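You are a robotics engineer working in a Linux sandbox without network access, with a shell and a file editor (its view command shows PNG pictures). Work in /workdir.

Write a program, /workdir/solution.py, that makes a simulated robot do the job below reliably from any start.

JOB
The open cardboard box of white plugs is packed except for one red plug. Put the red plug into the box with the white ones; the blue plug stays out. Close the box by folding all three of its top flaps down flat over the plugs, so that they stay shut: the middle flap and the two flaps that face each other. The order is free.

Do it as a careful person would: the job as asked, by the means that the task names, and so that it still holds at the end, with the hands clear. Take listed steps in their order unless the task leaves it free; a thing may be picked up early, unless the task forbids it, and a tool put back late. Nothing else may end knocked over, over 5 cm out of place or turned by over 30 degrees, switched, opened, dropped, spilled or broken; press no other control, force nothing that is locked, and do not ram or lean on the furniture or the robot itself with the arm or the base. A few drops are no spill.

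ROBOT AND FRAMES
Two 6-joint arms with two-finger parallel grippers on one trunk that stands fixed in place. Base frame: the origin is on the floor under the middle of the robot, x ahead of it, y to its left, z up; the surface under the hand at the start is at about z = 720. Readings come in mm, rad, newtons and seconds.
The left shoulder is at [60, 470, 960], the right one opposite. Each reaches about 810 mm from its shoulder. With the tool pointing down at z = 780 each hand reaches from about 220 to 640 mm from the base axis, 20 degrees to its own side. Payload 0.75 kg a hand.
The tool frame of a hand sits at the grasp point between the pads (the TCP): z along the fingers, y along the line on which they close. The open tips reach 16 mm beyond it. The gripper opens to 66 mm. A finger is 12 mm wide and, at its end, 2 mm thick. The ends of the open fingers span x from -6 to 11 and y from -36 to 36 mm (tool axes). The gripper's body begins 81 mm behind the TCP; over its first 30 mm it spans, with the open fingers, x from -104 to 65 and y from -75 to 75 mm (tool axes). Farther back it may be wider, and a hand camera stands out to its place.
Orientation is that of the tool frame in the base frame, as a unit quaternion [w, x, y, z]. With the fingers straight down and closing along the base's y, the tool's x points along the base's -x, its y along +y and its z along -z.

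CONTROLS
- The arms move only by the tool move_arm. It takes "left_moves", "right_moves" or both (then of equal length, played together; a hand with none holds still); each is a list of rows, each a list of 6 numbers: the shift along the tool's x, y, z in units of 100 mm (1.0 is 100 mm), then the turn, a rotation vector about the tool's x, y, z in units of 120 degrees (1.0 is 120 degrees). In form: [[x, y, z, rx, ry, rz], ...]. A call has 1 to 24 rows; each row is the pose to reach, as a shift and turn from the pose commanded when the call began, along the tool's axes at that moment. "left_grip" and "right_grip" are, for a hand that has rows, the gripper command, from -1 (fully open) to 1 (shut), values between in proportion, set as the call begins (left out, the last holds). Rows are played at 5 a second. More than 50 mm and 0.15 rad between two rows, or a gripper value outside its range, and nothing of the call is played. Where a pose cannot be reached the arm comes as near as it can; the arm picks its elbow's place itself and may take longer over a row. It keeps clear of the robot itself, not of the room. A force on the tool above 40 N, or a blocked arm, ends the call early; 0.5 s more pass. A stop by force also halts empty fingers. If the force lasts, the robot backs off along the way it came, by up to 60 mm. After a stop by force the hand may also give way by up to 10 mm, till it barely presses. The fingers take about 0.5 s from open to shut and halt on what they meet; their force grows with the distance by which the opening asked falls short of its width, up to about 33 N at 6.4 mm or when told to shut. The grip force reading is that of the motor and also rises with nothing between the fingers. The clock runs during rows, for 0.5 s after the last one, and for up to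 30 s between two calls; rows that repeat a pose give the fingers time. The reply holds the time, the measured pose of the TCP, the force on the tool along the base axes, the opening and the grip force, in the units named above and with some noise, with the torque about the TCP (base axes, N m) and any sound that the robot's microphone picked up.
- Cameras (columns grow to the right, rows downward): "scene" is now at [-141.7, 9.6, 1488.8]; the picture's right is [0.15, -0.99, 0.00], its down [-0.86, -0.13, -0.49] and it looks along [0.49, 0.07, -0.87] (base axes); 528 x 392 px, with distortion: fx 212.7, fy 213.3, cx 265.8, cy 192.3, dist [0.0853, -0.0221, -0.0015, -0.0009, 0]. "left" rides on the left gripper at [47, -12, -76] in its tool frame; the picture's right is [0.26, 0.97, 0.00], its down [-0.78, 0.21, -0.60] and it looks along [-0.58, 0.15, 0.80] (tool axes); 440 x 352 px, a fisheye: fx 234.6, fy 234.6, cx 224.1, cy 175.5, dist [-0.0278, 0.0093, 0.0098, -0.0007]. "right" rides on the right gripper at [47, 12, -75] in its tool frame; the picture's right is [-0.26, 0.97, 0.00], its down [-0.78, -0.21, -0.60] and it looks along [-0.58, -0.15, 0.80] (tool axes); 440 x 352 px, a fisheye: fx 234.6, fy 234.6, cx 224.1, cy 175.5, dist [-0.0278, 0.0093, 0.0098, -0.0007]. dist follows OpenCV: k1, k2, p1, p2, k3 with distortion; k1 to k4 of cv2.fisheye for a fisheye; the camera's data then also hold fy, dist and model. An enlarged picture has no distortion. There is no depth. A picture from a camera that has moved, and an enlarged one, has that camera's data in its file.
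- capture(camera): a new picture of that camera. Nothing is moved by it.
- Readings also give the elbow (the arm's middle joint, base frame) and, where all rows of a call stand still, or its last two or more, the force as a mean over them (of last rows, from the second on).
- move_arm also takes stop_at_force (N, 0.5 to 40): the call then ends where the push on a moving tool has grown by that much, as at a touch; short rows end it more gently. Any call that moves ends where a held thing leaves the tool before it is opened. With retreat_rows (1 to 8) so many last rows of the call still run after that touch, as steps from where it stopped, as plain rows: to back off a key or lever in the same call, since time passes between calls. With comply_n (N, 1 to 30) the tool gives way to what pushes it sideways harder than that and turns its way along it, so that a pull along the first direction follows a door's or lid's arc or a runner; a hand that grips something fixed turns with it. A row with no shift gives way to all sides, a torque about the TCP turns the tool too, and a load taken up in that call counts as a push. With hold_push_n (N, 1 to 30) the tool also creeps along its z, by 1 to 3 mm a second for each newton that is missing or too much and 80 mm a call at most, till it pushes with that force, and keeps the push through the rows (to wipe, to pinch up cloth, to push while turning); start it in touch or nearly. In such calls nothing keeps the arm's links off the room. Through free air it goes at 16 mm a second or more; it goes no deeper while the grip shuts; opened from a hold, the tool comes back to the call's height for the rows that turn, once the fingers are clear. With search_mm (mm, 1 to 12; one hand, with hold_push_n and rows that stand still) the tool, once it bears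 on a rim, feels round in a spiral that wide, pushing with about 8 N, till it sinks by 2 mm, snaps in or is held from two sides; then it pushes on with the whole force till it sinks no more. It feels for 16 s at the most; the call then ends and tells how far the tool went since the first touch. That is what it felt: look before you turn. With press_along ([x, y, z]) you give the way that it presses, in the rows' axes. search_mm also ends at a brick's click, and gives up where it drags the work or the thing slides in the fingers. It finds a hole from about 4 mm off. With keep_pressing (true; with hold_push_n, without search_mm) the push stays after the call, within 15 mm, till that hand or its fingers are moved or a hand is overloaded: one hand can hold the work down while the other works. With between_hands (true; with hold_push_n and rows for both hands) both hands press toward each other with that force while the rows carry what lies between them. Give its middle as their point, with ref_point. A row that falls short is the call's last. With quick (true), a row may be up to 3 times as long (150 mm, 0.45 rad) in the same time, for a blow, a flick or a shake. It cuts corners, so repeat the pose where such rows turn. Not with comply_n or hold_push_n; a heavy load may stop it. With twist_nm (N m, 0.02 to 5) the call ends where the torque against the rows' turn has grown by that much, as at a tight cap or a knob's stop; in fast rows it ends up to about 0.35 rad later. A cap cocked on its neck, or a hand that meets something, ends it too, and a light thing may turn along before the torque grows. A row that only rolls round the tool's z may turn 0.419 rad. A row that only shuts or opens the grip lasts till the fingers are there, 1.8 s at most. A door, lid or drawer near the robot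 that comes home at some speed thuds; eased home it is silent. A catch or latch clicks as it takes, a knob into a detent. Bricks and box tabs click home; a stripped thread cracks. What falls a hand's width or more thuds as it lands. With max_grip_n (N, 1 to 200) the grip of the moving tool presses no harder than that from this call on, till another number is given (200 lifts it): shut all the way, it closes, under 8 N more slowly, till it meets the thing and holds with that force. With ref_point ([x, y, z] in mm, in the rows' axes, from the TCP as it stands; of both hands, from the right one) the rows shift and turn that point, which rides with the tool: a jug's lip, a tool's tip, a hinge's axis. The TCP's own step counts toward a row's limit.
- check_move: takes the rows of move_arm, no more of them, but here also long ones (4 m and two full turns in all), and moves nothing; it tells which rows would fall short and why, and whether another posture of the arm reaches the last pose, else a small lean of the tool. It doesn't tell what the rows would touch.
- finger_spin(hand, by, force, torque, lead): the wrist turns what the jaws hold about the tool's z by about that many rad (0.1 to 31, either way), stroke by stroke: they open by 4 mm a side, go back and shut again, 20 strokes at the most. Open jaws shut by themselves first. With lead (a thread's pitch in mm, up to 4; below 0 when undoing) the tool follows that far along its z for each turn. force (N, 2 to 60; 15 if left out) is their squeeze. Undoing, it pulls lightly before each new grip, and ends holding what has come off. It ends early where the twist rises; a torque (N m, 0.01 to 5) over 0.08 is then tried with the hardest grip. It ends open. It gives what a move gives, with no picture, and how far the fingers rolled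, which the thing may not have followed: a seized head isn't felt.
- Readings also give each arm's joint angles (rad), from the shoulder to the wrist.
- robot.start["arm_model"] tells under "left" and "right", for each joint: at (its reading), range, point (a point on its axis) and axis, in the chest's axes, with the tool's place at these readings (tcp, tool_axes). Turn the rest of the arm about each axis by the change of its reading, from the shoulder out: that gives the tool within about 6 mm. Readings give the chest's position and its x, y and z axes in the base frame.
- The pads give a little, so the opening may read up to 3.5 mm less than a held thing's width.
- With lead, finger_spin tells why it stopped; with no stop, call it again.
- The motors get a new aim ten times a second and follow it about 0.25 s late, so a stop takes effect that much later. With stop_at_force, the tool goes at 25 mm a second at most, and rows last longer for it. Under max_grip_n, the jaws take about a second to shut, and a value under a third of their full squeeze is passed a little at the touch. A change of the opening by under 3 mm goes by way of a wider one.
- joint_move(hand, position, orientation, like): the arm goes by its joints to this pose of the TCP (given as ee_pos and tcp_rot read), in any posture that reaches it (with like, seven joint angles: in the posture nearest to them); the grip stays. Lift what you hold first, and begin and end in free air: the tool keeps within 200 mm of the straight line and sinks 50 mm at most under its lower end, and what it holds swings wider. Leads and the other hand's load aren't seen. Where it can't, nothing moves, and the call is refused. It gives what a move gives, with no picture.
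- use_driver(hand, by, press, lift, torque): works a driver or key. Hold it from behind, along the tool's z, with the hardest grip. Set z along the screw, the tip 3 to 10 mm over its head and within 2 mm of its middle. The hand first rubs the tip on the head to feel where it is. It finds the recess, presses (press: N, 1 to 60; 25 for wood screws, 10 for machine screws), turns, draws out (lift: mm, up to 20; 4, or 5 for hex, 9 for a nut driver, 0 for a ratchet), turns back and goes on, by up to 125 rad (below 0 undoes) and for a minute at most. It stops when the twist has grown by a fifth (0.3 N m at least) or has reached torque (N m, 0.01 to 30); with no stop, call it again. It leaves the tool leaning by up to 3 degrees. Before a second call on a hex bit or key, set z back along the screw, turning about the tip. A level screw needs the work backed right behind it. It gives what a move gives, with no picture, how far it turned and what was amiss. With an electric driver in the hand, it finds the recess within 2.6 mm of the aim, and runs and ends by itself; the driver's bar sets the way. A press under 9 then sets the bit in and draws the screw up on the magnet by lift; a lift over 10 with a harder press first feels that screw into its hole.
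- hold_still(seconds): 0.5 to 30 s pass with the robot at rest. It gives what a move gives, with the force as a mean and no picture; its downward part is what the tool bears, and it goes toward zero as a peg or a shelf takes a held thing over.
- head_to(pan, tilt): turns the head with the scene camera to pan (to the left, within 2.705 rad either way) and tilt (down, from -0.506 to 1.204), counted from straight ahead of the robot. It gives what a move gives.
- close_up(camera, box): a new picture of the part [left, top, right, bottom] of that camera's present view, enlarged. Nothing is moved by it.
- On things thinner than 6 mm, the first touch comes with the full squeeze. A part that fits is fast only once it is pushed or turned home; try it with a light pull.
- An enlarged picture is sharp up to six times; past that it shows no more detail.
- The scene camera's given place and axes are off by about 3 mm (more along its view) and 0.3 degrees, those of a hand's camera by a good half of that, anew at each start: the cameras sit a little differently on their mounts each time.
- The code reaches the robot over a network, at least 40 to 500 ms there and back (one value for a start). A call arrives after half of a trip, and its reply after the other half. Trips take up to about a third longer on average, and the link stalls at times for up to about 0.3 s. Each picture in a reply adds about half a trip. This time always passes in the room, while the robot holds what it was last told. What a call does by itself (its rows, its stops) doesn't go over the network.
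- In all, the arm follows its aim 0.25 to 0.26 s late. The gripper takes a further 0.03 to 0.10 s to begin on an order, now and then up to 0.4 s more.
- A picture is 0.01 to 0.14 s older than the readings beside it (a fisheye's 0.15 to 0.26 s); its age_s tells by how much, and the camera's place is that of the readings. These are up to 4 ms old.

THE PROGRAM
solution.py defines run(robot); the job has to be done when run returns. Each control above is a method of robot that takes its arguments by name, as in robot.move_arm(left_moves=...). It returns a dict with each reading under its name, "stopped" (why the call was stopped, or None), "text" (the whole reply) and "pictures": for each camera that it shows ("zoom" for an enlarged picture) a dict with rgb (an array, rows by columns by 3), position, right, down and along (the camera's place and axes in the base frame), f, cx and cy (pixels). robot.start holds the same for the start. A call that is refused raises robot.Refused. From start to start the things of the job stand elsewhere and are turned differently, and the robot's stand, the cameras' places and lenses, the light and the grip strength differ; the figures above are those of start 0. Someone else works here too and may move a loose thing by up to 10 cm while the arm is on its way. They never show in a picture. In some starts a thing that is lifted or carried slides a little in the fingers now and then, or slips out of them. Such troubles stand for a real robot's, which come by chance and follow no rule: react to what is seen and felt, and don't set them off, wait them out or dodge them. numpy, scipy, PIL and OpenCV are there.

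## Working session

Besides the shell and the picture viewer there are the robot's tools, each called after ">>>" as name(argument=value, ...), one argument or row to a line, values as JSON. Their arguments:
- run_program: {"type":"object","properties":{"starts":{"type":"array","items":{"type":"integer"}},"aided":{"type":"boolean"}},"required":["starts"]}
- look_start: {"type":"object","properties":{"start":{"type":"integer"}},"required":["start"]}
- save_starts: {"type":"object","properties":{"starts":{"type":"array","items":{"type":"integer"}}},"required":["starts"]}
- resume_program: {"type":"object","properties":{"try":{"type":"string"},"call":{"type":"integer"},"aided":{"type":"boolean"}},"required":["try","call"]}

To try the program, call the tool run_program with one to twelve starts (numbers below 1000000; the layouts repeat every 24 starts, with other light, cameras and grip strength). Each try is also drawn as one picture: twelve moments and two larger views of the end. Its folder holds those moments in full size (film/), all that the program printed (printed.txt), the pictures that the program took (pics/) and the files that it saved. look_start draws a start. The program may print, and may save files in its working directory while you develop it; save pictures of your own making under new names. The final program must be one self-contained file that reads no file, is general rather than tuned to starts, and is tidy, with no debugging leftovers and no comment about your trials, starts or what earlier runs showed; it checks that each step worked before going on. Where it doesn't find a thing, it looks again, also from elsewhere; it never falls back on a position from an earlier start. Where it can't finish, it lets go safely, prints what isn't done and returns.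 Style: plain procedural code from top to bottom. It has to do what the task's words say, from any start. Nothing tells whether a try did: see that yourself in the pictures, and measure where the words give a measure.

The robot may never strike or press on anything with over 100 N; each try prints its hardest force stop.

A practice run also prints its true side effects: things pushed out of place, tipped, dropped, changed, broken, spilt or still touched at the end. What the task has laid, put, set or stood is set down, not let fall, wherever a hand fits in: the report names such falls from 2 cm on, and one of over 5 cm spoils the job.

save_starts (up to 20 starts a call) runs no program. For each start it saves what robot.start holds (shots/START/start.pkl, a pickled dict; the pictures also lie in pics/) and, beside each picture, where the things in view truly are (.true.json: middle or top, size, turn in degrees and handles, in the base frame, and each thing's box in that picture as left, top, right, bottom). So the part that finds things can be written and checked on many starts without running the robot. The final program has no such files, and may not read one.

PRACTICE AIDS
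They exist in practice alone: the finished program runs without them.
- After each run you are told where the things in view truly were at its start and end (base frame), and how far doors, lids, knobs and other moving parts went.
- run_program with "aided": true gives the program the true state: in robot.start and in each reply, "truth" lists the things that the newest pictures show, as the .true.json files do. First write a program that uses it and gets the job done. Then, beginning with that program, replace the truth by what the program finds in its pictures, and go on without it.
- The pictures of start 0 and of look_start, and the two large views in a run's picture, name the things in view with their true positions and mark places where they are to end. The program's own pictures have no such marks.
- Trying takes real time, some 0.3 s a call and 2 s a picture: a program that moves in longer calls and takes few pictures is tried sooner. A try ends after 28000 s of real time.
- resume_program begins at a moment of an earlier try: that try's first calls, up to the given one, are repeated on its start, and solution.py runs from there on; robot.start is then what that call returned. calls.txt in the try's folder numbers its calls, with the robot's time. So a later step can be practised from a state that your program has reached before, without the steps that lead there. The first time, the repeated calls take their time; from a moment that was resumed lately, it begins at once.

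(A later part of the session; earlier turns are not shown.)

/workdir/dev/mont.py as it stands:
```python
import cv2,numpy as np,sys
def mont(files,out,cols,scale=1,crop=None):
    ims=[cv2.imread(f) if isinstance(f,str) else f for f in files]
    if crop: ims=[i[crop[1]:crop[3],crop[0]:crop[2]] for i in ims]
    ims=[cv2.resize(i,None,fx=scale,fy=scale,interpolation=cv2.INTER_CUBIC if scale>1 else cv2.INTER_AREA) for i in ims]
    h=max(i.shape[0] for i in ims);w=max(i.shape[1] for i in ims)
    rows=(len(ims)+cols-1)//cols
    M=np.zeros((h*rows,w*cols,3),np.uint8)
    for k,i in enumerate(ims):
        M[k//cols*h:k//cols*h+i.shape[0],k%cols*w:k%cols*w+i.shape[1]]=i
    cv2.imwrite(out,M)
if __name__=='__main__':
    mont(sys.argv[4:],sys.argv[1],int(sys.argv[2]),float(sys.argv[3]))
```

```bash
cd /workdir; cat > dev/sum.py <<'E'
import sys,glob,re,pickle
sys.path.insert(0,'dev')
from sol import *
np.set_printoptions(precision=0,suppress=True,linewidth=250)
for r in sorted(glob.glob(f'runs/{sys.argv[1]}_*')):
    try: T=open(r+'/trace.txt').read().splitlines()
    except Exception as e: print(r,e);continue
    print(r[5:],T[-1][:70])
    print('  look',' '.join(re.search(r'LOOK (.).*match (\S+)',l).expand(r'\1\2') for l in T if 'LOOK' in l),'|',re.findall(r'\[[^\]]*\]',[l for l in T if 'LOOK' in l][-1].split('TRUE')[0])[-1])
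    o=[]
    for l in T:
        if 'SIGHT' in l:
            m=re.search(r'SIGHT (.)\S* (.)\S* \[(.*?)\].*tip moved \[(.*?)\]',l);sc=np.array(m[3].split(),float)
            o.append('%s%s%d%s/%.0f'%(m[1],'' if m[2]=='T' else '!',sc.max(),'' if sc.max()-sc.min()<4 else '(%d)'%sc.min(),np.linalg.norm(np.array(m[4].split(),float))))
    print('  sight',' '.join(o))
    print('  plug',' '.join(l.split('PLUG')[1].split('  [')[0].split('] y')[0].replace('  ',' ').replace(' 727.5','').replace('h 15.0 match ','')[:34] for l in T if 'PLUG' in l),'gaps',[l.split('gap')[1].split()[0] for l in T if 'grip 0' in l])
    for l in T:
        if '!!' in l or ' False to' in l: print('  ',l[:150])
E
python3 dev/sum.py 011
```

```text
011_start17 Done: the red plug is in the box and all three flaps lie flat.
  look T0.57 T0.58 T0.58 T0.58 T0.54 T0.52 | [0. 0. 0.]
  sight r57/11 r58/8 r53(48)/2 r!30(17)/0 r61/3 r53/6 r38(18)/2 l53/6 l59/3 l59/4 r59/5 r59/0
  plug  [ 466. -129. ] 3 0.79  [ 473.7 -134.5] 0 0.88  [ 472.2 -133.6] -3 0.88 gaps ['26.8']
011_start18 Not done: the red plug is in the box, but these flaps are not flat: mi
  look T0.64 T0.65 T0.65 T0.65 T0.65 T0.65 T0.66 T0.65 T0.65 T0.65 | [102. 202. 211.]
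  sight r62/18 r61/8 l44/15 l!26/0 l45/1 l37(30)/4 l!12/0 l48/2 l34/5 l!15/0 l47/3 l34(28)/5 l!18/0 l47/3 l!31/0 l46/1 l36(30)/5 l!11/0 l46/4 l!31/0 l46/1 l!30/0
  plug  [ 516.3 -178.7] 0 0.83  [ 524.1 -172.7] -1 0.90  [ 518.7 -172. ] 0 0.87 gaps ['26.8']
011_start19 Done: the red plug is in the box and all three flaps lie flat.
  look T0.73 T0.73 T0.65 T0.68 T0.68 T0.68 T0.70 T0.67 T0.65 T0.61 | [0. 0. 0.]
  sight r53/4 r48/4 l62/7 l57/4 l45/4 l54/1 l50/2 l59/2 l51/2 l58/2 l51/2 l57/2 l50/1 l58/5 l58/1 l72/2 l56/1 r68/3 r60/2
  plug  [ 462. -229.1] -3 0.85  [ 471.8 -226. ] -1 0.91  [ 471.5 -225.8] 0 0.91 gaps ['26.9']
011_start2 Not done: the red plug is in the box, but these flaps are not flat: mi
  look T0.61 T0.62 T0.61 T0.62 T0.61 T0.62 T0.62 T0.62 T0.61 T0.61 | [ 15. 205. 214.]
  sight r57/4 r60/12 l47/7 l56/4 l46/3 l55/3 l50/1 l56/1 l50/2 l56/1 l50/1 l58/1 l51/1 l57/1 l49/2 l56/2 l50/1 l55/1 l49/1
  plug  [ 461.1 -137.9] -1 0.81  [ 471.8 -124.5] -3 0.90  [ 475.5 -129.4] -1 0.91  [ 467.8 -124.3] 0 0.89 gaps ['26.6']
```

```bash
cd /workdir && cat dev/build.sh && cat dev/p1.py && cat dev/p2.py
```

```text
#!/bin/bash
cd /workdir; cat dev/p1.py dev/p2.py dev/p3.py dev/p4.py > dev/sol.py
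if [ "$1" = final ]; then cp dev/sol.py solution.py; else cat dev/sol.py dev/wrap.py $1 > solution.py; fi
python3 -m py_compile solution.py
"""Put the red plug into the cardboard box, then fold the box's three flaps shut.

The head camera finds the box, its flaps and the plug. The joint readings are a few degrees
off, so before a hand touches anything its own camera sights the box to learn those errors.
Lengths are in mm and angles in rad; a pose is a 4 x 4 matrix in the base frame.
"""
from itertools import product
from types import SimpleNamespace

import cv2
import numpy as np
from scipy.spatial.transform import Rotation

X, Y, Z = np.eye(3)
DEG = np.pi / 180
TABLE = 720.0

# The box's frame has its origin on the floor under the box's middle, x toward the middle flap.
# A flap's angle is 0 when it is shut, 90 degrees when upright and 180 when it points outward.
HALF_DEPTH, HALF_WIDTH, RIM, FRONT_RIM = 78.0, 86.0, 799.0, 787.0
FLAPS = [  # the middle flap is hinged lowest, so it has to go down first
    SimpleNamespace(name='middle', heading=0.0, reach=79.0, height=798.0, length=55.0, half=82.5),
    SimpleNamespace(name='left', heading=90 * DEG, reach=86.0, height=799.0, length=47.0, half=74.5),
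    SimpleNamespace(name='right', heading=-90 * DEG, reach=86.0, height=799.0, length=47.0, half=74.5),
]
ROUGHLY_OPEN = np.array([100, 205, 205]) * DEG
FLAT = 8 * DEG
CLEAR_HEIGHT = 915.0  # a hand this high passes over an upright flap

# The plug's body: its outline round the place where it is gripped, pins toward -x.
PLUG_WIDTH, PLUG_HEIGHT = 29.0, 15.0
PLUG_OUTLINE = [(x, side * y) for side in (1, -1)
                for x, y in [(-14, 14.3), (8, 14.3), (15, 9.5), (23, 9.5)][::side]]

# The hand, in its tool frame: where the fingers end, the corners of a finger, its body and its camera.
OPENING = 66.0
FINGERTIP = np.array([2.5, 0, 16])
FINGER = np.array([*product((-8, 13), (-2, 5), [18]), *product((-30, 33), (-2, 42), [-50])])
HAND_BLOCKS = np.array([[(-104, -75, -200), (65, 75, -81)], [(40, -25, -90), (65, 25, -62)]])
DECK_EDGE, DECK_TOP = 165.0, 895.0  # the robot's own deck

# The joints: how far each trails its aim through friction, and how far off its reading may be.
PLAY = np.array([3, 21, 7, 6, 5, 6]) / 1000
READING_ERROR = np.array([2, 2, 2.5, 4.5, 2.5, 2.5]) * DEG
REAL_JOINTS = [0, 1, 3, 4, 5, 6]

EDGE_DIRECTIONS = 12
ATTEMPTS = 5


# ---------------------------------------------------------------- geometry

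def pose(turn=(0, 0, 0), at=(0, 0, 0)):
    """Pose from a rotation vector and a position; either may be a stack."""
    turn, at = np.broadcast_arrays(turn, at)
    matrix = np.tile(np.eye(4), turn.shape[:-1] + (1, 1))
    matrix[..., :3, :3] = Rotation.from_rotvec(np.array(turn, float)).as_matrix()
    matrix[..., :3, 3] = at
    return matrix


def turn_of(matrix):
    return Rotation.from_matrix(matrix[..., :3, :3]).as_rotvec()


def carry(matrix, points):
    return points @ matrix[..., :3, :3].swapaxes(-1, -2) + matrix[..., None, :3, 3]


def raised(matrix, height):
    return pose(at=height * Z) @ matrix


def aloft(matrix):
    return raised(matrix, max(CLEAR_HEIGHT - matrix[2, 3], 0))


def unit(vector):
    return vector / np.linalg.norm(vector)


def ramp(value, low, high):
    return np.clip((value - low) / (high - low), 0, 1)


def hinge_pose(flap):
    """The middle of a flap's hinge in the box's frame, x pointing out of the box."""
    return pose(flap.heading * Z) @ pose(at=(flap.reach, 0, flap.height))


def flap_direction(angle):
    """From the hinge to the free edge, in the hinge's frame."""
    return np.sin(angle) * Z - np.cos(angle) * X


def box_faces(angles):
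    """The three flaps and the four walls, each as a corner and two sides."""
    faces = []
    for flap, angle in zip(FLAPS, angles):
        corners = np.array([-flap.half * Y, flap.half * Y, flap.length * flap_direction(angle) - flap.half * Y])
        corner, beside, above = carry(hinge_pose(flap), corners)
        faces.append([corner, beside - corner, above - corner])
    a, b = HALF_DEPTH, HALF_WIDTH
    walls = [((-a, -b, TABLE), 2 * b * Y, FRONT_RIM), ((a, -b, TABLE), 2 * b * Y, RIM),
             ((-a, b, TABLE), 2 * a * X, RIM), ((-a, -b, TABLE), 2 * a * X, RIM)]
    return np.array(faces + [[corner, foot, (top - TABLE) * Z] for corner, foot, top in walls])


# ---------------------------------------------------------------- the arms

def make_arm(start, side):
    model = start['arm_model'][side]
    zero, axes, points, ranges = (np.array(model[key])[REAL_JOINTS] for key in ('at', 'axis', 'point', 'range'))
    chest, tool = np.eye(4), pose(at=model['tcp'])
    chest[:3] = np.column_stack([*start['chest axes'], start['chest position']])
    tool[:3, :3] = np.transpose(model['tool_axes'])
    ranges[2, 0], ranges[4, 0] = 0.4, 0.1  # keep off the stretched elbow and the straight wrist
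    return SimpleNamespace(side=side, sign=1 if side == 'left' else -1, chest=chest, tool=tool, zero=zero, axes=axes, points=points, ranges=ranges,
                           joints=zero, aim=zero, lead=np.zeros(6), gap=OPENING, push=0.0,
                           error=np.zeros(6), doubt=None)


def forward(arm, joints):
    """The tool's pose and the Jacobian at these joint angles, which may be a stack."""
    link, lines = arm.chest, []
    for axis, point, angle in zip(arm.axes, arm.points, (joints - arm.zero).T):
        link = link @ pose(np.multiply.outer(angle, axis), point) @ pose(at=-point)
        lines.append((link[..., :3, :3] @ axis, link[..., :3, :3] @ point + link[..., :3, 3]))
    tool = link @ arm.tool
    columns = [np.concatenate([np.cross(axis, tool[..., :3, 3] - point), axis], -1) for axis, point in lines]
    return tool, np.stack(columns, -1)


def tool_pose(arm):
    """Where the tool really is, as far as the readings' error is known."""
    return forward(arm, arm.joints + arm.error)[0]


def inverse(arm, goals):
    """Joint readings for a stack of poses, and how far (rad) each lies inside the joints' ranges."""
    joints = np.tile(arm.zero * (1, 1, 1, 0, 1, 1), (len(goals), 1))
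    for _ in range(25):
        tool, jacobian = forward(arm, joints + arm.error)
        miss = np.hstack([goals[:, :3, 3] - tool[:, :3, 3], turn_of(goals @ np.linalg.inv(tool))])
        step = np.linalg.solve(jacobian, miss[..., None])[..., 0]
        joints[:, :5] = np.clip(joints + step.clip(-0.3, 0.3), *arm.ranges.T)[:, :5]
        joints[:, 5] = (joints[:, 5] + step[:, 5] + np.pi) % (2 * np.pi) - np.pi
    room = np.minimum(joints - arm.ranges[:, 0], arm.ranges[:, 1] - joints).min(1)
    return joints, room - np.abs(miss * (0.01, 0.01, 0.01, 1, 1, 1)).max(1)


def subdivide(arm, joints, stride):
    """A path of joint angles in steps of at most stride mm and 0.12 rad at the tool."""
    path = [joints[0]]
    for first, last in zip(joints, joints[1:]):
        tools = forward(arm, np.linspace(first, last, 9))[0]
        steps = np.linalg.inv(tools[:-1]) @ tools[1:]
        longest = max(np.linalg.norm(steps[:, :3, 3], axis=1).max() / stride,
                      np.linalg.norm(turn_of(steps), axis=1).max() / 0.12)
        path += list(np.linspace(first, last, int(8 * longest) + 2)[1:])


def route(arm, goals, stride):
    """Joint aims that take the tool through these poses, each ahead by its friction. None if out of reach."""
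    joints, room = inverse(arm, np.array(goals))
    if room.min() < -0.1:
        return None
    path = subdivide(arm, np.vstack([arm.joints, joints]), stride)
    leads = [arm.lead]
    for step in np.diff(path, axis=0):
        leads.append(np.clip(leads[-1] + 8 * step, -PLAY, PLAY))
    arm.aim, arm.lead = arm.joints + arm.lead, leads[-1]
    return subdivide(arm, path + leads, 47)[1:]


def play(robot, arm, aims, **options):
    """Send joint aims as rows of move_arm and let the arm settle. False if it was stopped."""
    for part in np.array_split(np.vstack([aims, aims[-1]]), len(aims) // 24 + 1):
        steps = np.linalg.inv(forward(arm, arm.aim)[0]) @ forward(arm, part)[0]
        rows = np.hstack([steps[:, :3, 3] / 100, turn_of(steps) / (120 * DEG)])
        reply = robot.move_arm(**{arm.side + '_moves': rows.tolist()}, **options)
        arm.joints = np.array(reply[arm.side + '_joint angles'])[REAL_JOINTS]
        arm.gap, arm.push = reply[arm.side + '_finger_gap'], reply[arm.side + '_contact_force'][2]
        arm.aim = part[-1]
        if reply['stopped']:
            arm.aim, arm.lead = arm.joints, np.zeros(6)
            return False
    return True


def move(robot, arm, goals, stride=40):
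    aims = route(arm, goals, stride)
    return aims is not None and play(robot, arm, aims)


def arrive(robot, arm, goals, stride=40, within=4):
    """Move through free air, and correct what the soft joints leave undone at the end."""
    for _ in range(3):
        if not move(robot, arm, goals, stride):
            return False
        goals = goals[-1:]
        if np.linalg.norm((tool_pose(arm) - goals[0])[:3, 3]) < within:
            break
    return True


def touch_down(robot, arm, approach, lowest):
    """Come down through the approach poses, then in small steps toward lowest till something bears the hand.

    The upward force that is read on the way down is the joints' friction; a touch adds to it.
    """
    if not move(robot, arm, approach, 9):
        return False
    friction = arm.push
    aims = route(arm, [lowest], 3)
    for aim in [] if aims is None else aims:
        before = arm.aim
        if not play(robot, arm, aim[None]):
            return False
        if arm.push > friction + 3.5:
            return play(robot, arm, before[None])
    return False


def set_opening(robot, arm, width):
    play(robot, arm, np.array([arm.aim] * 2), **{arm.side + '_grip': 1 - 2 * width / OPENING})


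def park(robot, arm):
    """Rise, and wait high up at the side, out of the head camera's view of the table."""
    here = tool_pose(arm)
    if here[2, 3] < CLEAR_HEIGHT - 20:
        move(robot, arm, [aloft(here)], 25)
    move(robot, arm, [pose(np.pi * Y, (330, 315 * arm.sign, 1040))])


def viewpoint(box, tool):
    """A tool pose with the same attitude, high up, from which the hand's camera has the box in view."""
    camera, sight_line = tool[:3, :3] @ (47, 0, -75), tool[:3, :3] @ (-0.36, 0, 0.93)
    place = box.pose[:3, 3] + FRONT_RIM * Z - camera
    place += sight_line * (CLEAR_HEIGHT - place[2]) / min(sight_line[2], -0.3)
    return pose(turn_of(tool), (max(place[0], DECK_EDGE + 85), place[1], CLEAR_HEIGHT))


def easiest(arm, box, plans, costs):
    """Index and merit of the plan (a stack of poses) that is best reached and clears the box and table."""
    plans = np.array(plans)
    goals = plans.reshape(-1, 4, 4)
    cardboard = [corner + a * u + b * v for corner, a, b in box_faces(box.angles)
                 for u in np.linspace(0, 1, 12) for v in (0.5, 1)]
    cardboard = carry(np.linalg.inv(goals) @ box.pose, np.array(cardboard))
    clearance = np.full(len(goals), np.inf)
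    for low, high in HAND_BLOCKS:
        corners = carry(goals, np.array(list(product(*zip(low, high)))))
        clearance = np.minimum.reduce([clearance, corners[..., 2].min(1) - TABLE - 15,
                                       np.maximum(corners[..., 0] - DECK_EDGE, corners[..., 2] - DECK_TOP).min(1),
                                       np.maximum(low - cardboard, cardboard - high).max(2).min(1)])
    margins = np.stack([inverse(arm, goals)[1] / 0.2, clearance / 12]).reshape(2, len(plans), -1).min(2)
    merits = margins.clip(None, 1).min(0) - costs
    return merits.argmax(), merits.max()
```

```bash
cd /workdir && cat dev/p3.py
```

```text
# ---------------------------------------------------------------- pictures

def project(picture, points):
    """Pixel positions of points given in the base frame."""
    x, y, z = ((points - picture['position']) @ picture[axis] for axis in ('right', 'down', 'along'))
    if picture.get('model') == 'fisheye':
        radius = np.hypot(x, y) + 1e-9
        angle = np.arctan2(radius, z)
        scale = angle * np.polyval([*picture['dist'][::-1], 1], angle ** 2) / radius
    else:
        scale = 1 / np.maximum(z, 1)
        if 'dist' in picture:
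            k1, k2, _, _, k3 = picture['dist']
            scale = scale * np.polyval([k3, k2, k1, 1], (x * x + y * y) * scale ** 2)
    return np.stack([x * scale * picture['f'] + picture['cx'],
                     y * scale * picture.get('fy', picture['f']) + picture['cy']], -1)


def locate(picture, pixel, height):
    """The point at this height that shows at this pixel."""
    point = np.array([*(picture['position'] + 0.5 * (picture['position'][2] - height) * picture['along'])[:2], height])
    for _ in range(30):
        at = project(picture, point + np.array([0 * X, X, Y]))
        point[:2] += np.linalg.lstsq((at[1:] - at[0]).T, pixel - at[0], rcond=None)[0].clip(-60, 60)
    return point


def enlarge(robot, view, point, radius):
    """An enlarged picture from the head camera of what lies within radius of a point."""
    height, width = view['rgb'].shape[:2]
    half = radius * view['f'] / np.linalg.norm(point - view['position']) * np.array([1, height / width])
    middle = np.clip(project(view, point), half, (width, height) - half)
    frame = [int(value) for value in (*(middle - half), *(middle + half))]
    picture = dict(robot.close_up(camera='scene', box=frame)['pictures']['zoom'])
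    picture['free'] = np.ones(picture['rgb'].shape[:2], np.uint8)
    return picture


def hand_picture(robot, arm):
    """A picture from a hand's camera, with the camera's place put right for the readings' error."""
    picture = dict(robot.capture(camera=arm.side)['pictures'][arm.side])
    fix = tool_pose(arm) @ np.linalg.inv(forward(arm, arm.joints)[0])
    picture['position'] = fix[:3, :3] @ picture['position'] + fix[:3, 3]
    picture.update({axis: fix[:3, :3] @ picture[axis] for axis in ('right', 'down', 'along')})
    picture['free'] = np.ones(picture['rgb'].shape[:2], np.uint8)
    for side in 1, -1:
        finger = carry(tool_pose(arm), (FINGER + arm.gap / 2 * Y) * (1, side, 1))
        cv2.fillConvexPoly(picture['free'], cv2.convexHull(project(picture, finger).astype(np.int32)), 0)
    return picture


def pixels_at(picture, at):
    """Row and column for pixel positions, and whether they are in the picture and not behind a finger."""
    pixel = np.rint(at).astype(int).clip(4, np.array(picture['free'].shape[::-1]) - 5)
    column, row = pixel[..., 0], pixel[..., 1]
    return row, column, (np.abs(pixel - at).max(-1) < 1) & (picture['free'][row, column] > 0)


def climb(score, start, spread, rounds, seed=0):
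    """Cross-entropy search for the state with the best score(states, round)."""
    generator = np.random.default_rng(seed)
    state, covariance = start, np.diag(np.square(spread))
    for number, stage in enumerate(rounds):
        tries = generator.multivariate_normal(state, covariance, 240 if number else 960)
        best = tries[np.argsort(-score(tries, stage))[:30]]
        covariance = 0.3 * covariance + 0.7 * (best - state).T @ (best - state) / len(best)
        state = best.mean(0)
    return state


# ---------------------------------------------------------------- seeing the box

def mark_cardboard(picture):
    """Add a map of plain tan surfaces and, for each direction, of the distance to their edges."""
    if 'card' in picture:
        return
    rgb = picture['rgb'].astype(np.float32)
    rows, columns = np.mgrid[:rgb.shape[0], :rgb.shape[1]].astype(np.float32)

    def shifted(image, by):
        return cv2.remap(image, columns + float(by[0]), rows + float(by[1]), cv2.INTER_LINEAR,
                         borderMode=cv2.BORDER_REPLICATE)

    normals = [np.array([np.cos(a), np.sin(a)]) for a in np.arange(EDGE_DIRECTIONS) * np.pi / EDGE_DIRECTIONS]
    y, x = np.mgrid[-9:10, -9:10]
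    contrasts = []
    for c, s in normals:
        across, along = x * c + y * s, y * c - x * s
        kernel = across * np.exp(-across ** 2 / 2.9 - along ** 2 / 32)
        contrasts.append(np.linalg.norm(cv2.filter2D(np.log(rgb + 25), -1, 2 * kernel / np.abs(kernel).sum()), axis=2))
    strongest = np.max(contrasts, axis=0)
    r, g, b = cv2.split(cv2.GaussianBlur(rgb, (0, 0), 1) + 5)
    yellowish = np.maximum(ramp(np.log(g / b), 0.06, 0.12), ramp(g, 215, 235))
    card = yellowish * ramp(np.log(r / g), 0.38, 0.30) * ramp(g, 55, 95) * ramp(strongest, 0.2, 0.1)
    card = cv2.morphologyEx(card, cv2.MORPH_OPEN, np.ones((4, 4)))
    distances = []
    for side, (normal, contrast) in product((1, -1), zip(normals, contrasts)):
        crest = np.maximum.reduce([shifted(contrast, normal), shifted(contrast, -normal), 0.8 * strongest])
        beside = np.maximum(shifted(card, 4 * side * normal), shifted(card, 7 * side * normal))
        edges = (contrast >= np.maximum(crest, 0.08)) & (beside >= 0.3)
        distances.append(cv2.distanceTransform((~edges).astype(np.uint8), cv2.DIST_L2, 3))
    picture.update(card=card, edge_distances=np.array(distances))


def box_samples(angles, eye):
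    """Points of the box that show from eye, in its frame, and beside each a second one along its edge.

    For a point inside a face the two are the same.
    """
    faces = box_faces(angles)
    points, onward = [], []
    for number, (corner, a, b) in enumerate(faces):
        facing = unit(np.cross(a, b)) @ unit(corner + (a + b) / 2 - eye)
        if abs(facing) < 0.15:
            continue
        from_inside = number >= len(FLAPS) and (eye - corner) @ (corner + a / 2 - TABLE * Z) < 0
        edges = [(corner + a + b, -a), (corner, a), (corner + a, b), (corner + b, -b)]
        for start, side in edges[:1] if from_inside else edges:
            count = 9 if np.linalg.norm(side) < 100 else 16
            points += list(start + np.outer(np.arange(0.5, count) / count, side))
            onward += [np.sign(facing) * unit(side)] * count
        if not from_inside:
            points += [corner + a * u + b * v for u in np.linspace(0.1, 0.9, 8) for v in (0.25, 0.5, 0.75)]
            onward += [np.zeros(3)] * 24
    points, seen = np.array(points), np.ones(len(points), bool)
    for corner, a, b in faces:
        normal = unit(np.cross(a, b))
        depth = (corner - points) @ normal
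        share = depth / ((eye - points) @ normal + 1e-9)
        hit = points + (eye - points) * share[:, None] - corner
        within = np.array([share, hit @ a / (a @ a), hit @ b / (b @ b)])
        seen &= (np.abs(depth) < 0.7) | (np.abs(within - 0.5) > 0.5).any(0)
    return points[seen], (points + onward)[seen]


def samples_for(picture, where, angles):
    return box_samples(angles, np.linalg.solve(where, [*picture['position'], 1])[:3])


def support(picture, where, samples, slack):
    """How well the picture bears out each sample (above 0 if it does; edges within slack pixels)."""
    at, onward = (project(picture, carry(where, points)) for points in samples)
    step = onward - at
    direction = np.rint(np.arctan2(step[..., 0], -step[..., 1]) * EDGE_DIRECTIONS / np.pi).astype(int)
    row, column, in_view = pixels_at(picture, at)
    on_edge = np.exp(-0.5 * (picture['edge_distances'][direction % (2 * EDGE_DIRECTIONS), row, column] / slack) ** 2)
    worth = np.where(step.any(-1), on_edge - 0.5, min(slack / 2, 1) * (picture['card'][row, column] - 0.8))
    return np.where(in_view, worth, -0.2)


def nearest_edges(picture, at, onward, reach):
    """For outline points: the edge found across each within some reach, its normal and its strength."""
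    step = (onward - at) / (np.linalg.norm(onward - at, axis=1, keepdims=True) + 1e-9)
    normal = step[:, ::-1] * (-1, 1)
    offsets = np.arange(-12, 12.1, 0.25)

    def profile(image, aside):
        grid = ((at + aside * step)[:, None] + offsets[:, None] * normal[:, None]).astype(np.float32)
        return cv2.remap(image, grid, None, cv2.INTER_LINEAR, borderMode=cv2.BORDER_REPLICATE)

    smooth = cv2.GaussianBlur(picture['rgb'].astype(np.float32), (0, 0), 0.7)
    colour = np.mean([profile(smooth, aside) for aside in np.linspace(-3, 3, 5)], axis=0)
    slope = np.linalg.norm(np.roll(colour, -4, 1) - np.roll(colour, 4, 1), axis=2)
    card = profile(picture['card'], 0)
    beside = np.maximum(np.roll(card, -16, 1), np.roll(card, -24, 1))
    crest = (slope >= np.maximum(np.roll(slope, 1, 1), np.roll(slope, -1, 1))) & (np.abs(offsets) <= 6)
    worth = crest * slope ** 2 / (slope ** 2 + 900) * (0.3 + 0.7 * beside) * np.exp(-0.5 * (offsets / reach) ** 2)
    return at + offsets[worth.argmax(1), None] * normal, normal, worth.max(1) * pixels_at(picture, at)[2]


def fit_box(picture, angles, placing, size, slack, seed=0):
    """Fit the box's outline to a picture. placing turns states (unit normal beforehand) into its poses.

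    Gives the state, its covariance and the match (0 to 1).
    """
    mark_cardboard(picture)
    samples = samples_for(picture, placing(np.zeros(size)), angles)
    state = climb(lambda tries, stage: support(picture, placing(tries), samples, stage).mean(1)
                  - 0.002 * (tries ** 2).sum(1), np.zeros(size), np.ones(size), np.geomspace(slack, 1.3, 20), seed)
    points, onward = samples_for(picture, placing(state), angles)
    outline = (points != onward).any(1)
    for reach in np.geomspace(5, 1.5, 9):
        at, ahead = (project(picture, carry(placing(state), each[outline])) for each in (points, onward))
        found, normal, strength = nearest_edges(picture, at, ahead, reach)
        for _ in range(3):
            tries = state + np.vstack([np.zeros(size), 0.01 * np.eye(size)])
            miss = ((project(picture, carry(placing(tries), points[outline])) - found) * normal).sum(-1)
            slope = (miss[1:] - miss[0]) / 0.01
            trust = strength / (1 + (2 * miss[0] / reach) ** 2) / 2
            covariance = np.linalg.inv(slope * trust @ slope.T + np.eye(size))
            state = state - covariance @ (slope @ (trust * miss[0]) + state)
    return state, covariance, strength.sum() / max(pixels_at(picture, at)[2].sum(), 50)


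def settle_box(picture, where, angles):
    """The pose on the table near where that fits the picture best, and its match."""
    def placing(states):
        return where @ pose(states[..., 2:] * 0.1 * Z, states * (10, 10, 0))

    state, _, match = fit_box(picture, angles, placing, 3, 7)
    return placing(state), match


def search_box(picture, angles):
    """The best pose anywhere on the table within the hands' reach, and its match."""
    mark_cardboard(picture)
    spots = np.array(list(product(range(170, 560, 14), range(-260, 300, 14), [0])))
    best = []
    for turn in np.outer(np.arange(0, 360, 15) * DEG, Z):
        samples = [points[::2] for points in samples_for(picture, pose(turn, 350 * X), angles)]
        scores = support(picture, pose(turn, spots), samples, 5).mean(1)
        best += [(scores[k], pose(turn, spots[k])) for k in np.argsort(-scores)[:2]]
    best.sort(key=lambda entry: -entry[0])
    return max((settle_box(picture, where, angles) for _, where in best[:4]), key=lambda fit: fit[1])


def measure_flaps(picture, where, angles):
    """Each flap's angle in turn: the one with which the whole box fits the picture best."""
    def merit(guess, slack):
        return support(picture, where, samples_for(picture, where, guess), slack).sum()

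    for which in np.eye(len(FLAPS)):
        for changes, slack in ((np.arange(0, 231, 5) * DEG - which @ angles, 2.5), (np.arange(-4, 5) * DEG, 1.5)):
            angles = max((np.maximum(angles + change * which, 0) for change in changes),
                         key=lambda guess: merit(guess, slack))
    return angles


def look_at_box(robot, head, box):
    """Bring the box's pose and its flaps' angles up to date with the head camera. False if it isn't seen."""
    for pan, tilt in (None, None), (0, 0.95), (0.3, 0.8), (-0.3, 1.1):
        if pan is not None:
            robot.head_to(pan=pan, tilt=tilt)
            head.view = robot.capture(camera='scene')['pictures']['scene']
            where = search_box(enlarge(robot, head.view, np.array([360, 20, 780]), 340), box.angles)[0]
        elif (where := box.pose) is None:
            continue
        head.close = enlarge(robot, head.view, where[:3, 3] + 780 * Z, 190)
        where = settle_box(head.close, where, box.angles)[0]
        angles = measure_flaps(head.close, where, box.angles)
        where, match = settle_box(head.close, where, angles)
        if match > 0.35:
            box.pose, box.angles = where, measure_flaps(head.close, where, angles)
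            return True
    return False


def sight_box(robot, arm, box):
    """Learn the error of an arm's readings from how its camera sees the box. False if it doesn't see it."""
    picture = hand_picture(robot, arm)
    spread = np.diag(READING_ERROR) if arm.doubt is None else np.linalg.cholesky(arm.doubt + np.eye(6) * (0.5 * DEG) ** 2)

    def placing(states):
        really = forward(arm, arm.joints + arm.error + states @ spread.T)[0]
        return tool_pose(arm) @ np.linalg.inv(really) @ box.pose

    fits = [fit_box(picture, box.angles, placing, 6, slack, seed) for seed, slack in enumerate((20, 12, 12, 7))]
    state, covariance, match = max(fits, key=lambda fit: fit[2])
    if match < 0.33:
        arm.doubt = None
        return False
    arm.error, arm.doubt = arm.error + spread @ state, spread @ covariance @ spread.T
    return True


def survey_box(robot, arm, box):
    """Unless that has been done, sight the box from the arm's own side, from where all of it shows."""
    slanted = pose(-arm.sign * 45 * DEG * X) @ pose(np.pi * Y)
    return arm.doubt is not None or (move(robot, arm, [viewpoint(box, slanted)]) and sight_box(robot, arm, box))


# ---------------------------------------------------------------- seeing the red plug

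def red_patches(picture):
    """Masks of the largest patches of strong red."""
    r, g, b = cv2.split(cv2.GaussianBlur(picture['rgb'].astype(np.float32), (0, 0), 0.8) + 5)
    red = (r > 2.2 * g) & (r > 70) & (np.log(g / b) < 0.5 * np.log(r / g))
    red = cv2.morphologyEx(red.astype(np.uint8), cv2.MORPH_OPEN, np.ones((2, 2)))
    _, labels, stats, _ = cv2.connectedComponentsWithStats(cv2.morphologyEx(red, cv2.MORPH_CLOSE, np.ones((3, 3))))
    return [labels == 1 + k for k in np.argsort(-stats[1:, 4])[:5] if stats[1 + k, 4] > 25]


def overlap(picture, patch, where):
    """How far the silhouette of a plug at where coincides with a patch (0 to 1)."""
    corners = np.array([(x, y, z * PLUG_HEIGHT) for z in (-0.5, 0.5) for x, y in PLUG_OUTLINE])
    rows, columns = patch
    origin = np.array([columns.min(), rows.min()]) - 30
    drawn = np.zeros((np.ptp(rows) + 60, np.ptp(columns) + 60), np.uint8)
    faces = np.rint(16 * (project(picture, carry(where, corners)) - origin)).astype(np.int32).reshape(2, -1, 2)
    for polygon in [*faces, *np.stack([*faces, *np.roll(faces[::-1], 1, 1)], 1)]:
        cv2.fillPoly(drawn, [polygon], 1, shift=4)
    shared = drawn[rows - origin[1], columns - origin[0]].sum()
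    return shared / (drawn.sum() + len(rows) - shared)


def find_plug(picture):
    """The red plug as it lies on the table, flat or on its edge, or None."""
    best = None
    for mask, roll in product(red_patches(picture), (0, 90 * DEG)):
        patch = np.nonzero(mask)
        height, width = (PLUG_WIDTH, PLUG_HEIGHT) if roll else (PLUG_HEIGHT, PLUG_WIDTH)
        middle = locate(picture, np.mean(patch, axis=1)[::-1], TABLE + height / 2)

        def placing(state):
            return pose(state[2] * Z, middle + state * (1, 1, 0)) @ pose(at=-3 * X)

        def match(state):
            return overlap(picture, patch, placing(state) @ pose(roll * X))

        state = max(np.outer(np.arange(0, 360, 15) * DEG, Z), key=match)
        for size in (2, 2, 1, 1, 1, 0.5, 0.5, 0.5):
            state = max(state + size * np.vstack([0 * X, np.eye(3), -np.eye(3)]) * (1, 1, 0.05), key=match)
        if match(state) > (best.match if best else 0.6):
            best = SimpleNamespace(pose=placing(state), height=height, width=width, match=match(state))
    return best


def plug_in_box(picture, box):
    """Whether red shows through the box's opening."""
    for mask in red_patches(picture):
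        point = locate(picture, np.mean(np.nonzero(mask), axis=1)[::-1], FRONT_RIM)
        x, y = np.linalg.solve(box.pose, [*point, 1])[:2]
        if abs(x) < HALF_DEPTH and abs(y) < HALF_WIDTH:
            return True
    return False
```

```bash
cd /workdir && cat dev/p4.py && cat dev/wrap.py && cat dev/sum.py && cat dev/o3.py && ls runs
```

```text
# ---------------------------------------------------------------- putting the plug in

def grip_pose(spot, lean):
    """The tool with its fingertips at spot's origin, closing along its y and leaning toward its -x."""
    return spot @ pose((np.pi - lean) * Y) @ pose(at=-FINGERTIP)


def plan_transfer(arm, box, plug):
    """How to grip the plug, and how to turn it over the box, so that the arm reaches both places."""
    foot = raised(plug.pose, 4 - plug.height / 2)
    plans, costs = [], []
    for flip, lean, turn, back in product((0, np.pi), np.arange(-25, 31, 5) * DEG, np.arange(-180, 180, 15) * DEG, (15, 5)):
        pick = grip_pose(foot @ pose(flip * Z), lean)
        place = grip_pose(box.pose @ pose(turn * Z, (back, 5, TABLE + 32)), lean)
        plans.append([pick, aloft(pick), viewpoint(box, place), raised(place, 110), place])
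        costs.append(0.5 * abs(lean) + 0.05 * abs(turn) + 0.05 * pick[0, 0] - 0.015 * back)
    best, merit = easiest(arm, box, plans, costs)
    return SimpleNamespace(arm=arm, pick=plans[best][0], place=plans[best][-1], merit=merit)


def seek_plug(robot, arms, head, box):
    """Look for the red plug on the table: with the head, and then with each hand from above."""
    for x, y, radius in (430, -150, 200), (400, 0, 450):
        if plug := find_plug(enlarge(robot, head.view, np.array([x, y, TABLE]), radius)):
            return plug
    for arm, y in zip(arms, (200, -200)):
        for x in 400, 280:
            if move(robot, arm, [grip_pose(pose(at=(x, y, RIM + 130)), -20 * DEG)]):
                if plug := find_plug(hand_picture(robot, arm)):
                    return plug
        park(robot, arm)
    return None


def pick_up(robot, arm, box, plug):
    """Close in on the plug by the hand's camera and lift it. Gives the plan, or None if it isn't held."""
    plan = plan_transfer(arm, box, plug)
    set_opening(robot, arm, OPENING)
    for height in 110, 45, 45, 45:
        before = plan.pick
        if not arrive(robot, arm, [raised(before, height)]) or not (plug := find_plug(hand_picture(robot, arm))):
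            return None
        plan = plan_transfer(arm, box, plug)
        if np.abs(plan.pick - before)[:3, :3].max() > 0.3 or np.abs(plan.pick - before).max() > 30:
            move(robot, arm, [raised(before, 110), raised(plan.pick, 110)])
        elif height < 100 and np.abs(plan.pick - before).max() < 10:
            break
    if not touch_down(robot, arm, [raised(plan.pick, 25), raised(plan.pick, 10)], raised(plan.pick, -25)):
        return None
    set_opening(robot, arm, 0)
    if abs(arm.gap - plug.width) > 6:
        set_opening(robot, arm, OPENING)
        return None
    move(robot, arm, [raised(plan.pick, 60), aloft(plan.pick)], 25)
    return plan if holding(arm) else None


def holding(arm):
    return PLUG_HEIGHT / 2 < arm.gap < PLUG_WIDTH + 10


def set_down(robot, arm, expected):
    """Lower the plug till it rests on something, let go and rise."""
    arrive(robot, arm, [raised(expected, 110), raised(expected, 60)], 25)
    touch_down(robot, arm, [raised(expected, 22)], raised(expected, -34))
    here = tool_pose(arm)
    set_opening(robot, arm, arm.gap + 10)
    move(robot, arm, [raised(here, 40)], 10)


def put_plug_in(robot, arms, head, box):
    """One attempt at taking the red plug from the table into the box."""
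    if not (plug := seek_plug(robot, arms, head, box)):
        return
    plan = max((plan_transfer(arm, box, plug) for arm in arms), key=lambda each: each.merit)
    arm = plan.arm
    if survey_box(robot, arm, box) and (plan := pick_up(robot, arm, box, plug)):
        if move(robot, arm, [viewpoint(box, plan.place)]) and sight_box(robot, arm, box):
            set_down(robot, arm, plan.place)
        elif holding(arm):
            move(robot, arm, [aloft(plan.pick)])
            set_down(robot, arm, plan.pick)
    park(robot, arm)
    set_opening(robot, arm, OPENING)


# ---------------------------------------------------------------- folding a flap

def fold_pose(box, flap, angle, side, swing, gap=0.0):
    """The open hand with its outer finger behind a flap at this angle, gap mm off it.

    While the flap points outward its edge rests on the finger's inner face, which slopes at
    50 degrees; farther up the fingertip pushes it. The hand always leans outward, so the other
    finger stays clear. side picks the finger; swing leans the hand along the hinge.
    """
    slope = min(angle, 140 * DEG)
    overlap_ = np.interp(angle / DEG, (140, 200), (14, 20))
    tip = (flap.length * flap_direction(angle) - overlap_ * flap_direction(slope)
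           + gap * flap_direction(slope + 90 * DEG))
    lean = max(slope - 90 * DEG, 18 * DEG)
    return (box.pose @ hinge_pose(flap) @ pose(lean * Y, tip) @ pose(side * 90 * DEG * Z)
            @ pose((np.pi + swing) * Y) @ pose(at=side * OPENING / 2 * Y - FINGERTIP))


def fold_path(box, number, side, swing, count):
    """The poses for folding a flap: to view it, high over it, before it, behind it, and count along its arc."""
    flap, angle = FLAPS[number], max(box.angles[number], 100 * DEG)
    entry = fold_pose(box, flap, angle, side, swing, gap=np.interp(angle / DEG, (140, 200), (20, 10)))
    ready = entry @ pose(at=-45 * Z)
    arc = [fold_pose(box, flap, each, side, swing) for each in np.linspace(angle, 20 * DEG, count)]
    return [viewpoint(box, entry), aloft(ready), ready, entry, *arc]


def fold_flap(robot, arms, box, number):
    """One attempt at folding a flap down and pressing it home."""
    choices = list(product((1, -1), np.arange(-40, 41, 5) * DEG))
    plans = [fold_path(box, number, *choice, 4) for choice in choices]
    costs = [0.8 * abs(swing) + 0.05 * plan[0][0, 0] for (_, swing), plan in zip(choices, plans)]
    (best, _), arm = max(((easiest(arm, box, plans, costs), arm) for arm in arms), key=lambda each: each[0][1])
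    view, high, ready, entry, *arc = fold_path(box, number, *choices[best], max(10, int(box.angles[number] / (10 * DEG))))
    if (survey_box(robot, arm, box) and move(robot, arm, [view]) and sight_box(robot, arm, box)
            and arrive(robot, arm, [high, ready], 20) and sight_box(robot, arm, box)
            and arrive(robot, arm, [entry], 12) and touch_down(robot, arm, arc, raised(arc[-1], -32))):
        box.angles[number] = 0
        move(robot, arm, [raised(arc[-1], 30)], 15)
    park(robot, arm)


# ---------------------------------------------------------------- the job

def run(robot):
    arms = [make_arm(robot.start, side) for side in ('left', 'right')]
    head = SimpleNamespace(view=None, close=None)
    box = SimpleNamespace(pose=None, angles=ROUGHLY_OPEN.copy())
    for arm in arms:
        park(robot, arm)

    for attempt in range(ATTEMPTS + 1):
        if not look_at_box(robot, head, box):
            print('Not done: the box was not found, so it is neither filled nor closed.')
            return
        if plug_in_box(head.close, box):
            break
        if attempt == ATTEMPTS:
            print('Not done: the red plug is not in the box, so the box is left open.')
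            return
        put_plug_in(robot, arms, head, box)

    for _ in range(ATTEMPTS + len(FLAPS)):
        standing = np.flatnonzero(box.angles > FLAT)
        if not len(standing):
            break
        fold_flap(robot, arms, box, standing[0])
        if not look_at_box(robot, head, box):
            print('Not done: the box was lost from sight while it was being closed.')
            return

    standing = [flap.name for flap, angle in zip(FLAPS, box.angles) if angle > FLAT]
    if standing:
        print('Not done: the red plug is in the box, but these flaps are not flat:', ', '.join(standing))
    else:
        print('Done: the red plug is in the box and all three flaps lie flat.')


# ======== development wrapper ========
import pickle, copy, time
np.set_printoptions(precision=1, suppress=True, linewidth=220)
_S = dict(truth={}, r=None, n=0, log=[], pic=None)
class _Robot:
    def __init__(s, r): s.r = r; s.start = r.start; s.Refused = r.Refused; _note(r.start)
    def __getattr__(s, name):
        def call(**k):
            r = getattr(s.r, name)(**k); _S['n'] += 1; _note(r)
            if r.get('stopped') or any('reach' in key for key in r): print('   !!', _S['n'], name, r.get('stopped'), [key for key in r if 'reach' in key])
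            return r
        return call
def _note(r):
    if 'left_ee_pos' in r: _S['r'] = r
    if r.get('pictures'): _S['pic'] = list(r['pictures'].values())[-1]
    for t in r.get('truth') or []:
        if t['name'] != 'white plug': _S['truth'][t['name']] = t
def _tr():
    T = _S['truth']
    if 'cardboard box' not in T: return ''
    b = T['cardboard box']; r = T.get('red plug', {})
    return 'TRUE box %s %.0f flaps %s red %s y%s t%s' % (b['centre'][:2], b['yaw'] + 90, [T.get(n + ' box flap', {}).get('now') for n in ('back', 'left', 'right')], r.get('centre'), r.get('yaw'), r.get('tilt'))
def _slim(p): return {k: v for k, v in p.items() if k not in ('card', 'edge_distances')}
def _wrap(name, after):
    f = globals()[name]
    def g(*a, **k):
        before = copy.deepcopy([x for x in a if isinstance(x, SimpleNamespace) and not hasattr(x, 'view')])
        out = f(*a, **k); after(out, before, *a, **k); return out
    globals()[name] = g
def _p(*a): print('[%d t%.0f]' % (_S['n'], _S['r']['time']), *a)
def _a(out, before, *a, **k): _S['match'] = out[2]; _S.setdefault('matches', []).append(round(out[2], 2))
_wrap('fit_box', _a)
def _a(out, before, robot, head, box):
    _p('LOOK', out, 'match %.2f' % _S['match'], *([box.pose[:2, 3], '%.1f' % (turn_of(box.pose)[2] / DEG), box.angles / DEG] if box.pose is not None else []), _tr())
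    _S['log'].append(dict(kind='look', n=_S['n'], pic=_slim(head.close), before=before, box=copy.deepcopy(box), truth=copy.deepcopy(_S['truth'])))
_wrap('look_at_box', _a)
def _a(out, before, robot, arm, box):
    _p('SIGHT', arm.side, out, np.array(_S['matches'][-4:]) * 100, 'err', arm.error / DEG, 'tip moved', (tool_pose(arm) - tool_pose(SimpleNamespace(**{**vars(arm), 'error': before[0].error})))[:3, 3], 'total', (tool_pose(arm) - forward(arm, arm.joints)[0])[:3, 3])
    _S['log'].append(dict(kind='sight', n=_S['n'], pic=_slim(_S['pic']), before=before, arm=copy.deepcopy(arm), truth=copy.deepcopy(_S['truth'])))
_wrap('sight_box', _a)
def _a(out, before, picture):
    _p('PLUG', *([out.pose[:3, 3], '%.0f' % (turn_of(out.pose)[2] / DEG), 'h', out.height, 'match %.2f' % out.match] if out else ['none']), _tr().split('red')[-1])
    _S['log'].append(dict(kind='plug', n=_S['n'], pic=_slim(picture), plug=out, truth=copy.deepcopy(_S['truth'])))
_wrap('find_plug', _a)
def _a(out, before, robot, arm, goals, stride=40, **k):
    t = tool_pose(arm)
    _p('   move', arm.side, out, 'to', goals[-1][:3, 3], 'miss', (t - goals[-1])[:3, 3], turn_of(t @ np.linalg.inv(goals[-1])) / DEG, 'F', _S['r'][arm.side + '_contact_force'], 'gap', arm.gap, _tr() if stride < 16 else '')
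_wrap('move', _a)
_wrap('set_opening', lambda out, before, robot, arm, width: _p('   grip', round(width), 'gap', arm.gap, _tr().split('red')[-1]))
_wrap('plug_in_box', lambda out, before, *a: _p('INBOX', out))
def _a(out, before, robot, arm, aims, **k):
    if len(aims) == 1: _p('      step z %.1f lag %.1f' % (tool_pose(arm)[2, 3], (forward(arm, arm.joints)[0] - forward(arm, arm.aim)[0])[2, 3]), tool_pose(arm)[:2, 3], 'F', _S['r'][arm.side + '_contact_force'], _tr().split('red')[-1])
    _S['log'].append(dict(kind='play', n=_S['n'], before=before[0], arm=copy.deepcopy(arm), aims=aims, F=_S['r'][arm.side + '_contact_force'], M=_S['r'][arm.side + '_torque']))
_wrap('play', _a)
_run = run
def run(robot):
    import io, contextlib
    out = io.StringIO()
    try:
        with contextlib.redirect_stdout(out): _run(_Robot(robot))
    finally:
        pickle.dump(_S['log'], open('log.pkl', 'wb')); open('trace.txt', 'w').write(out.getvalue())
        print('\n'.join(l for l in out.getvalue().splitlines() if l[0] != '['))
import sys,glob,re,pickle
sys.path.insert(0,'dev')
from sol import *
np.set_printoptions(precision=0,suppress=True,linewidth=250)
for r in sorted(glob.glob(f'runs/{sys.argv[1]}_*')):
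    try: T=open(r+'/trace.txt').read().splitlines()
    except Exception as e: print(r,e);continue
    print(r[5:],T[-1][:70])
    print('  look',' '.join(re.search(r'LOOK (.).*match (\S+)',l).expand(r'\1\2') for l in T if 'LOOK' in l),'|',re.findall(r'\[[^\]]*\]',[l for l in T if 'LOOK' in l][-1].split('TRUE')[0])[-1])
    o=[]
    for l in T:
        if 'SIGHT' in l:
            m=re.search(r'SIGHT (.)\S* (.)\S* \[(.*?)\].*tip moved \[(.*?)\]',l);sc=np.array(m[3].split(),float)
            o.append('%s%s%d%s/%.0f'%(m[1],'' if m[2]=='T' else '!',sc.max(),'' if sc.max()-sc.min()<4 else '(%d)'%sc.min(),np.linalg.norm(np.array(m[4].split(),float))))
    print('  sight',' '.join(o))
    print('  plug',' '.join(l.split('PLUG')[1].split('  [')[0].split('] y')[0].replace('  ',' ').replace(' 727.5','').replace('h 15.0 match ','')[:34] for l in T if 'PLUG' in l),'gaps',[l.split('gap')[1].split()[0] for l in T if 'grip 0' in l])
    for l in T:
        if '!!' in l or ' False to' in l: print('  ',l[:150])
import sys,pickle
sys.path.insert(0,'dev')
from sol import *
from mont import mont
def draw(pic,where,angles,scale=1):
    im=cv2.resize(pic['rgb'][:,:,::-1],None,fx=scale,fy=scale,interpolation=cv2.INTER_CUBIC)
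    if 'free' in pic: cv2.drawContours(im,cv2.findContours(1-pic['free'],0,1)[0],-1,(0,255,0),1)
    p,o=samples_for(pic,where,angles);p=p[(p!=o).any(1)]
    for u in (project(pic,carry(where,p))+.5)*scale-.5:
        if np.abs(u).max()<5000: cv2.circle(im,tuple((u*16).astype(int)),18,(255,0,0),-1,cv2.LINE_AA,4)
    return im
def show(e):
    if e['kind']=='look': im=draw(e['pic'],e['box'].pose,e['box'].angles)
    elif e['kind']=='sight':
        arm=e['arm'];box=e['before'][1]
        im=draw(e['pic'],forward(arm,arm.joints)[0]@np.linalg.inv(tool_pose(arm))@box.pose,box.angles)
    else: im=e['pic']['rgb'][:,:,::-1].copy()
    cv2.putText(im,'%s %d'%(e['kind'],e['n']),(5,20),0,.6,(0,255,255),2);return im
if __name__=='__main__':
    L=pickle.load(open(sys.argv[1]+'/log.pkl','rb'));ns=list(map(int,sys.argv[2:]))
    mont([show(e) for e in L if e['kind']!='play' and(not ns or e['n'] in ns)],'dev/m.png',3)
002_start1
004_start0
005_start0
006_start3
007_start0
007_start18
007_start7
008_start0
009_start0
010_start18
010_start2
010_start7
011_start17
011_start18
011_start19
011_start2
```

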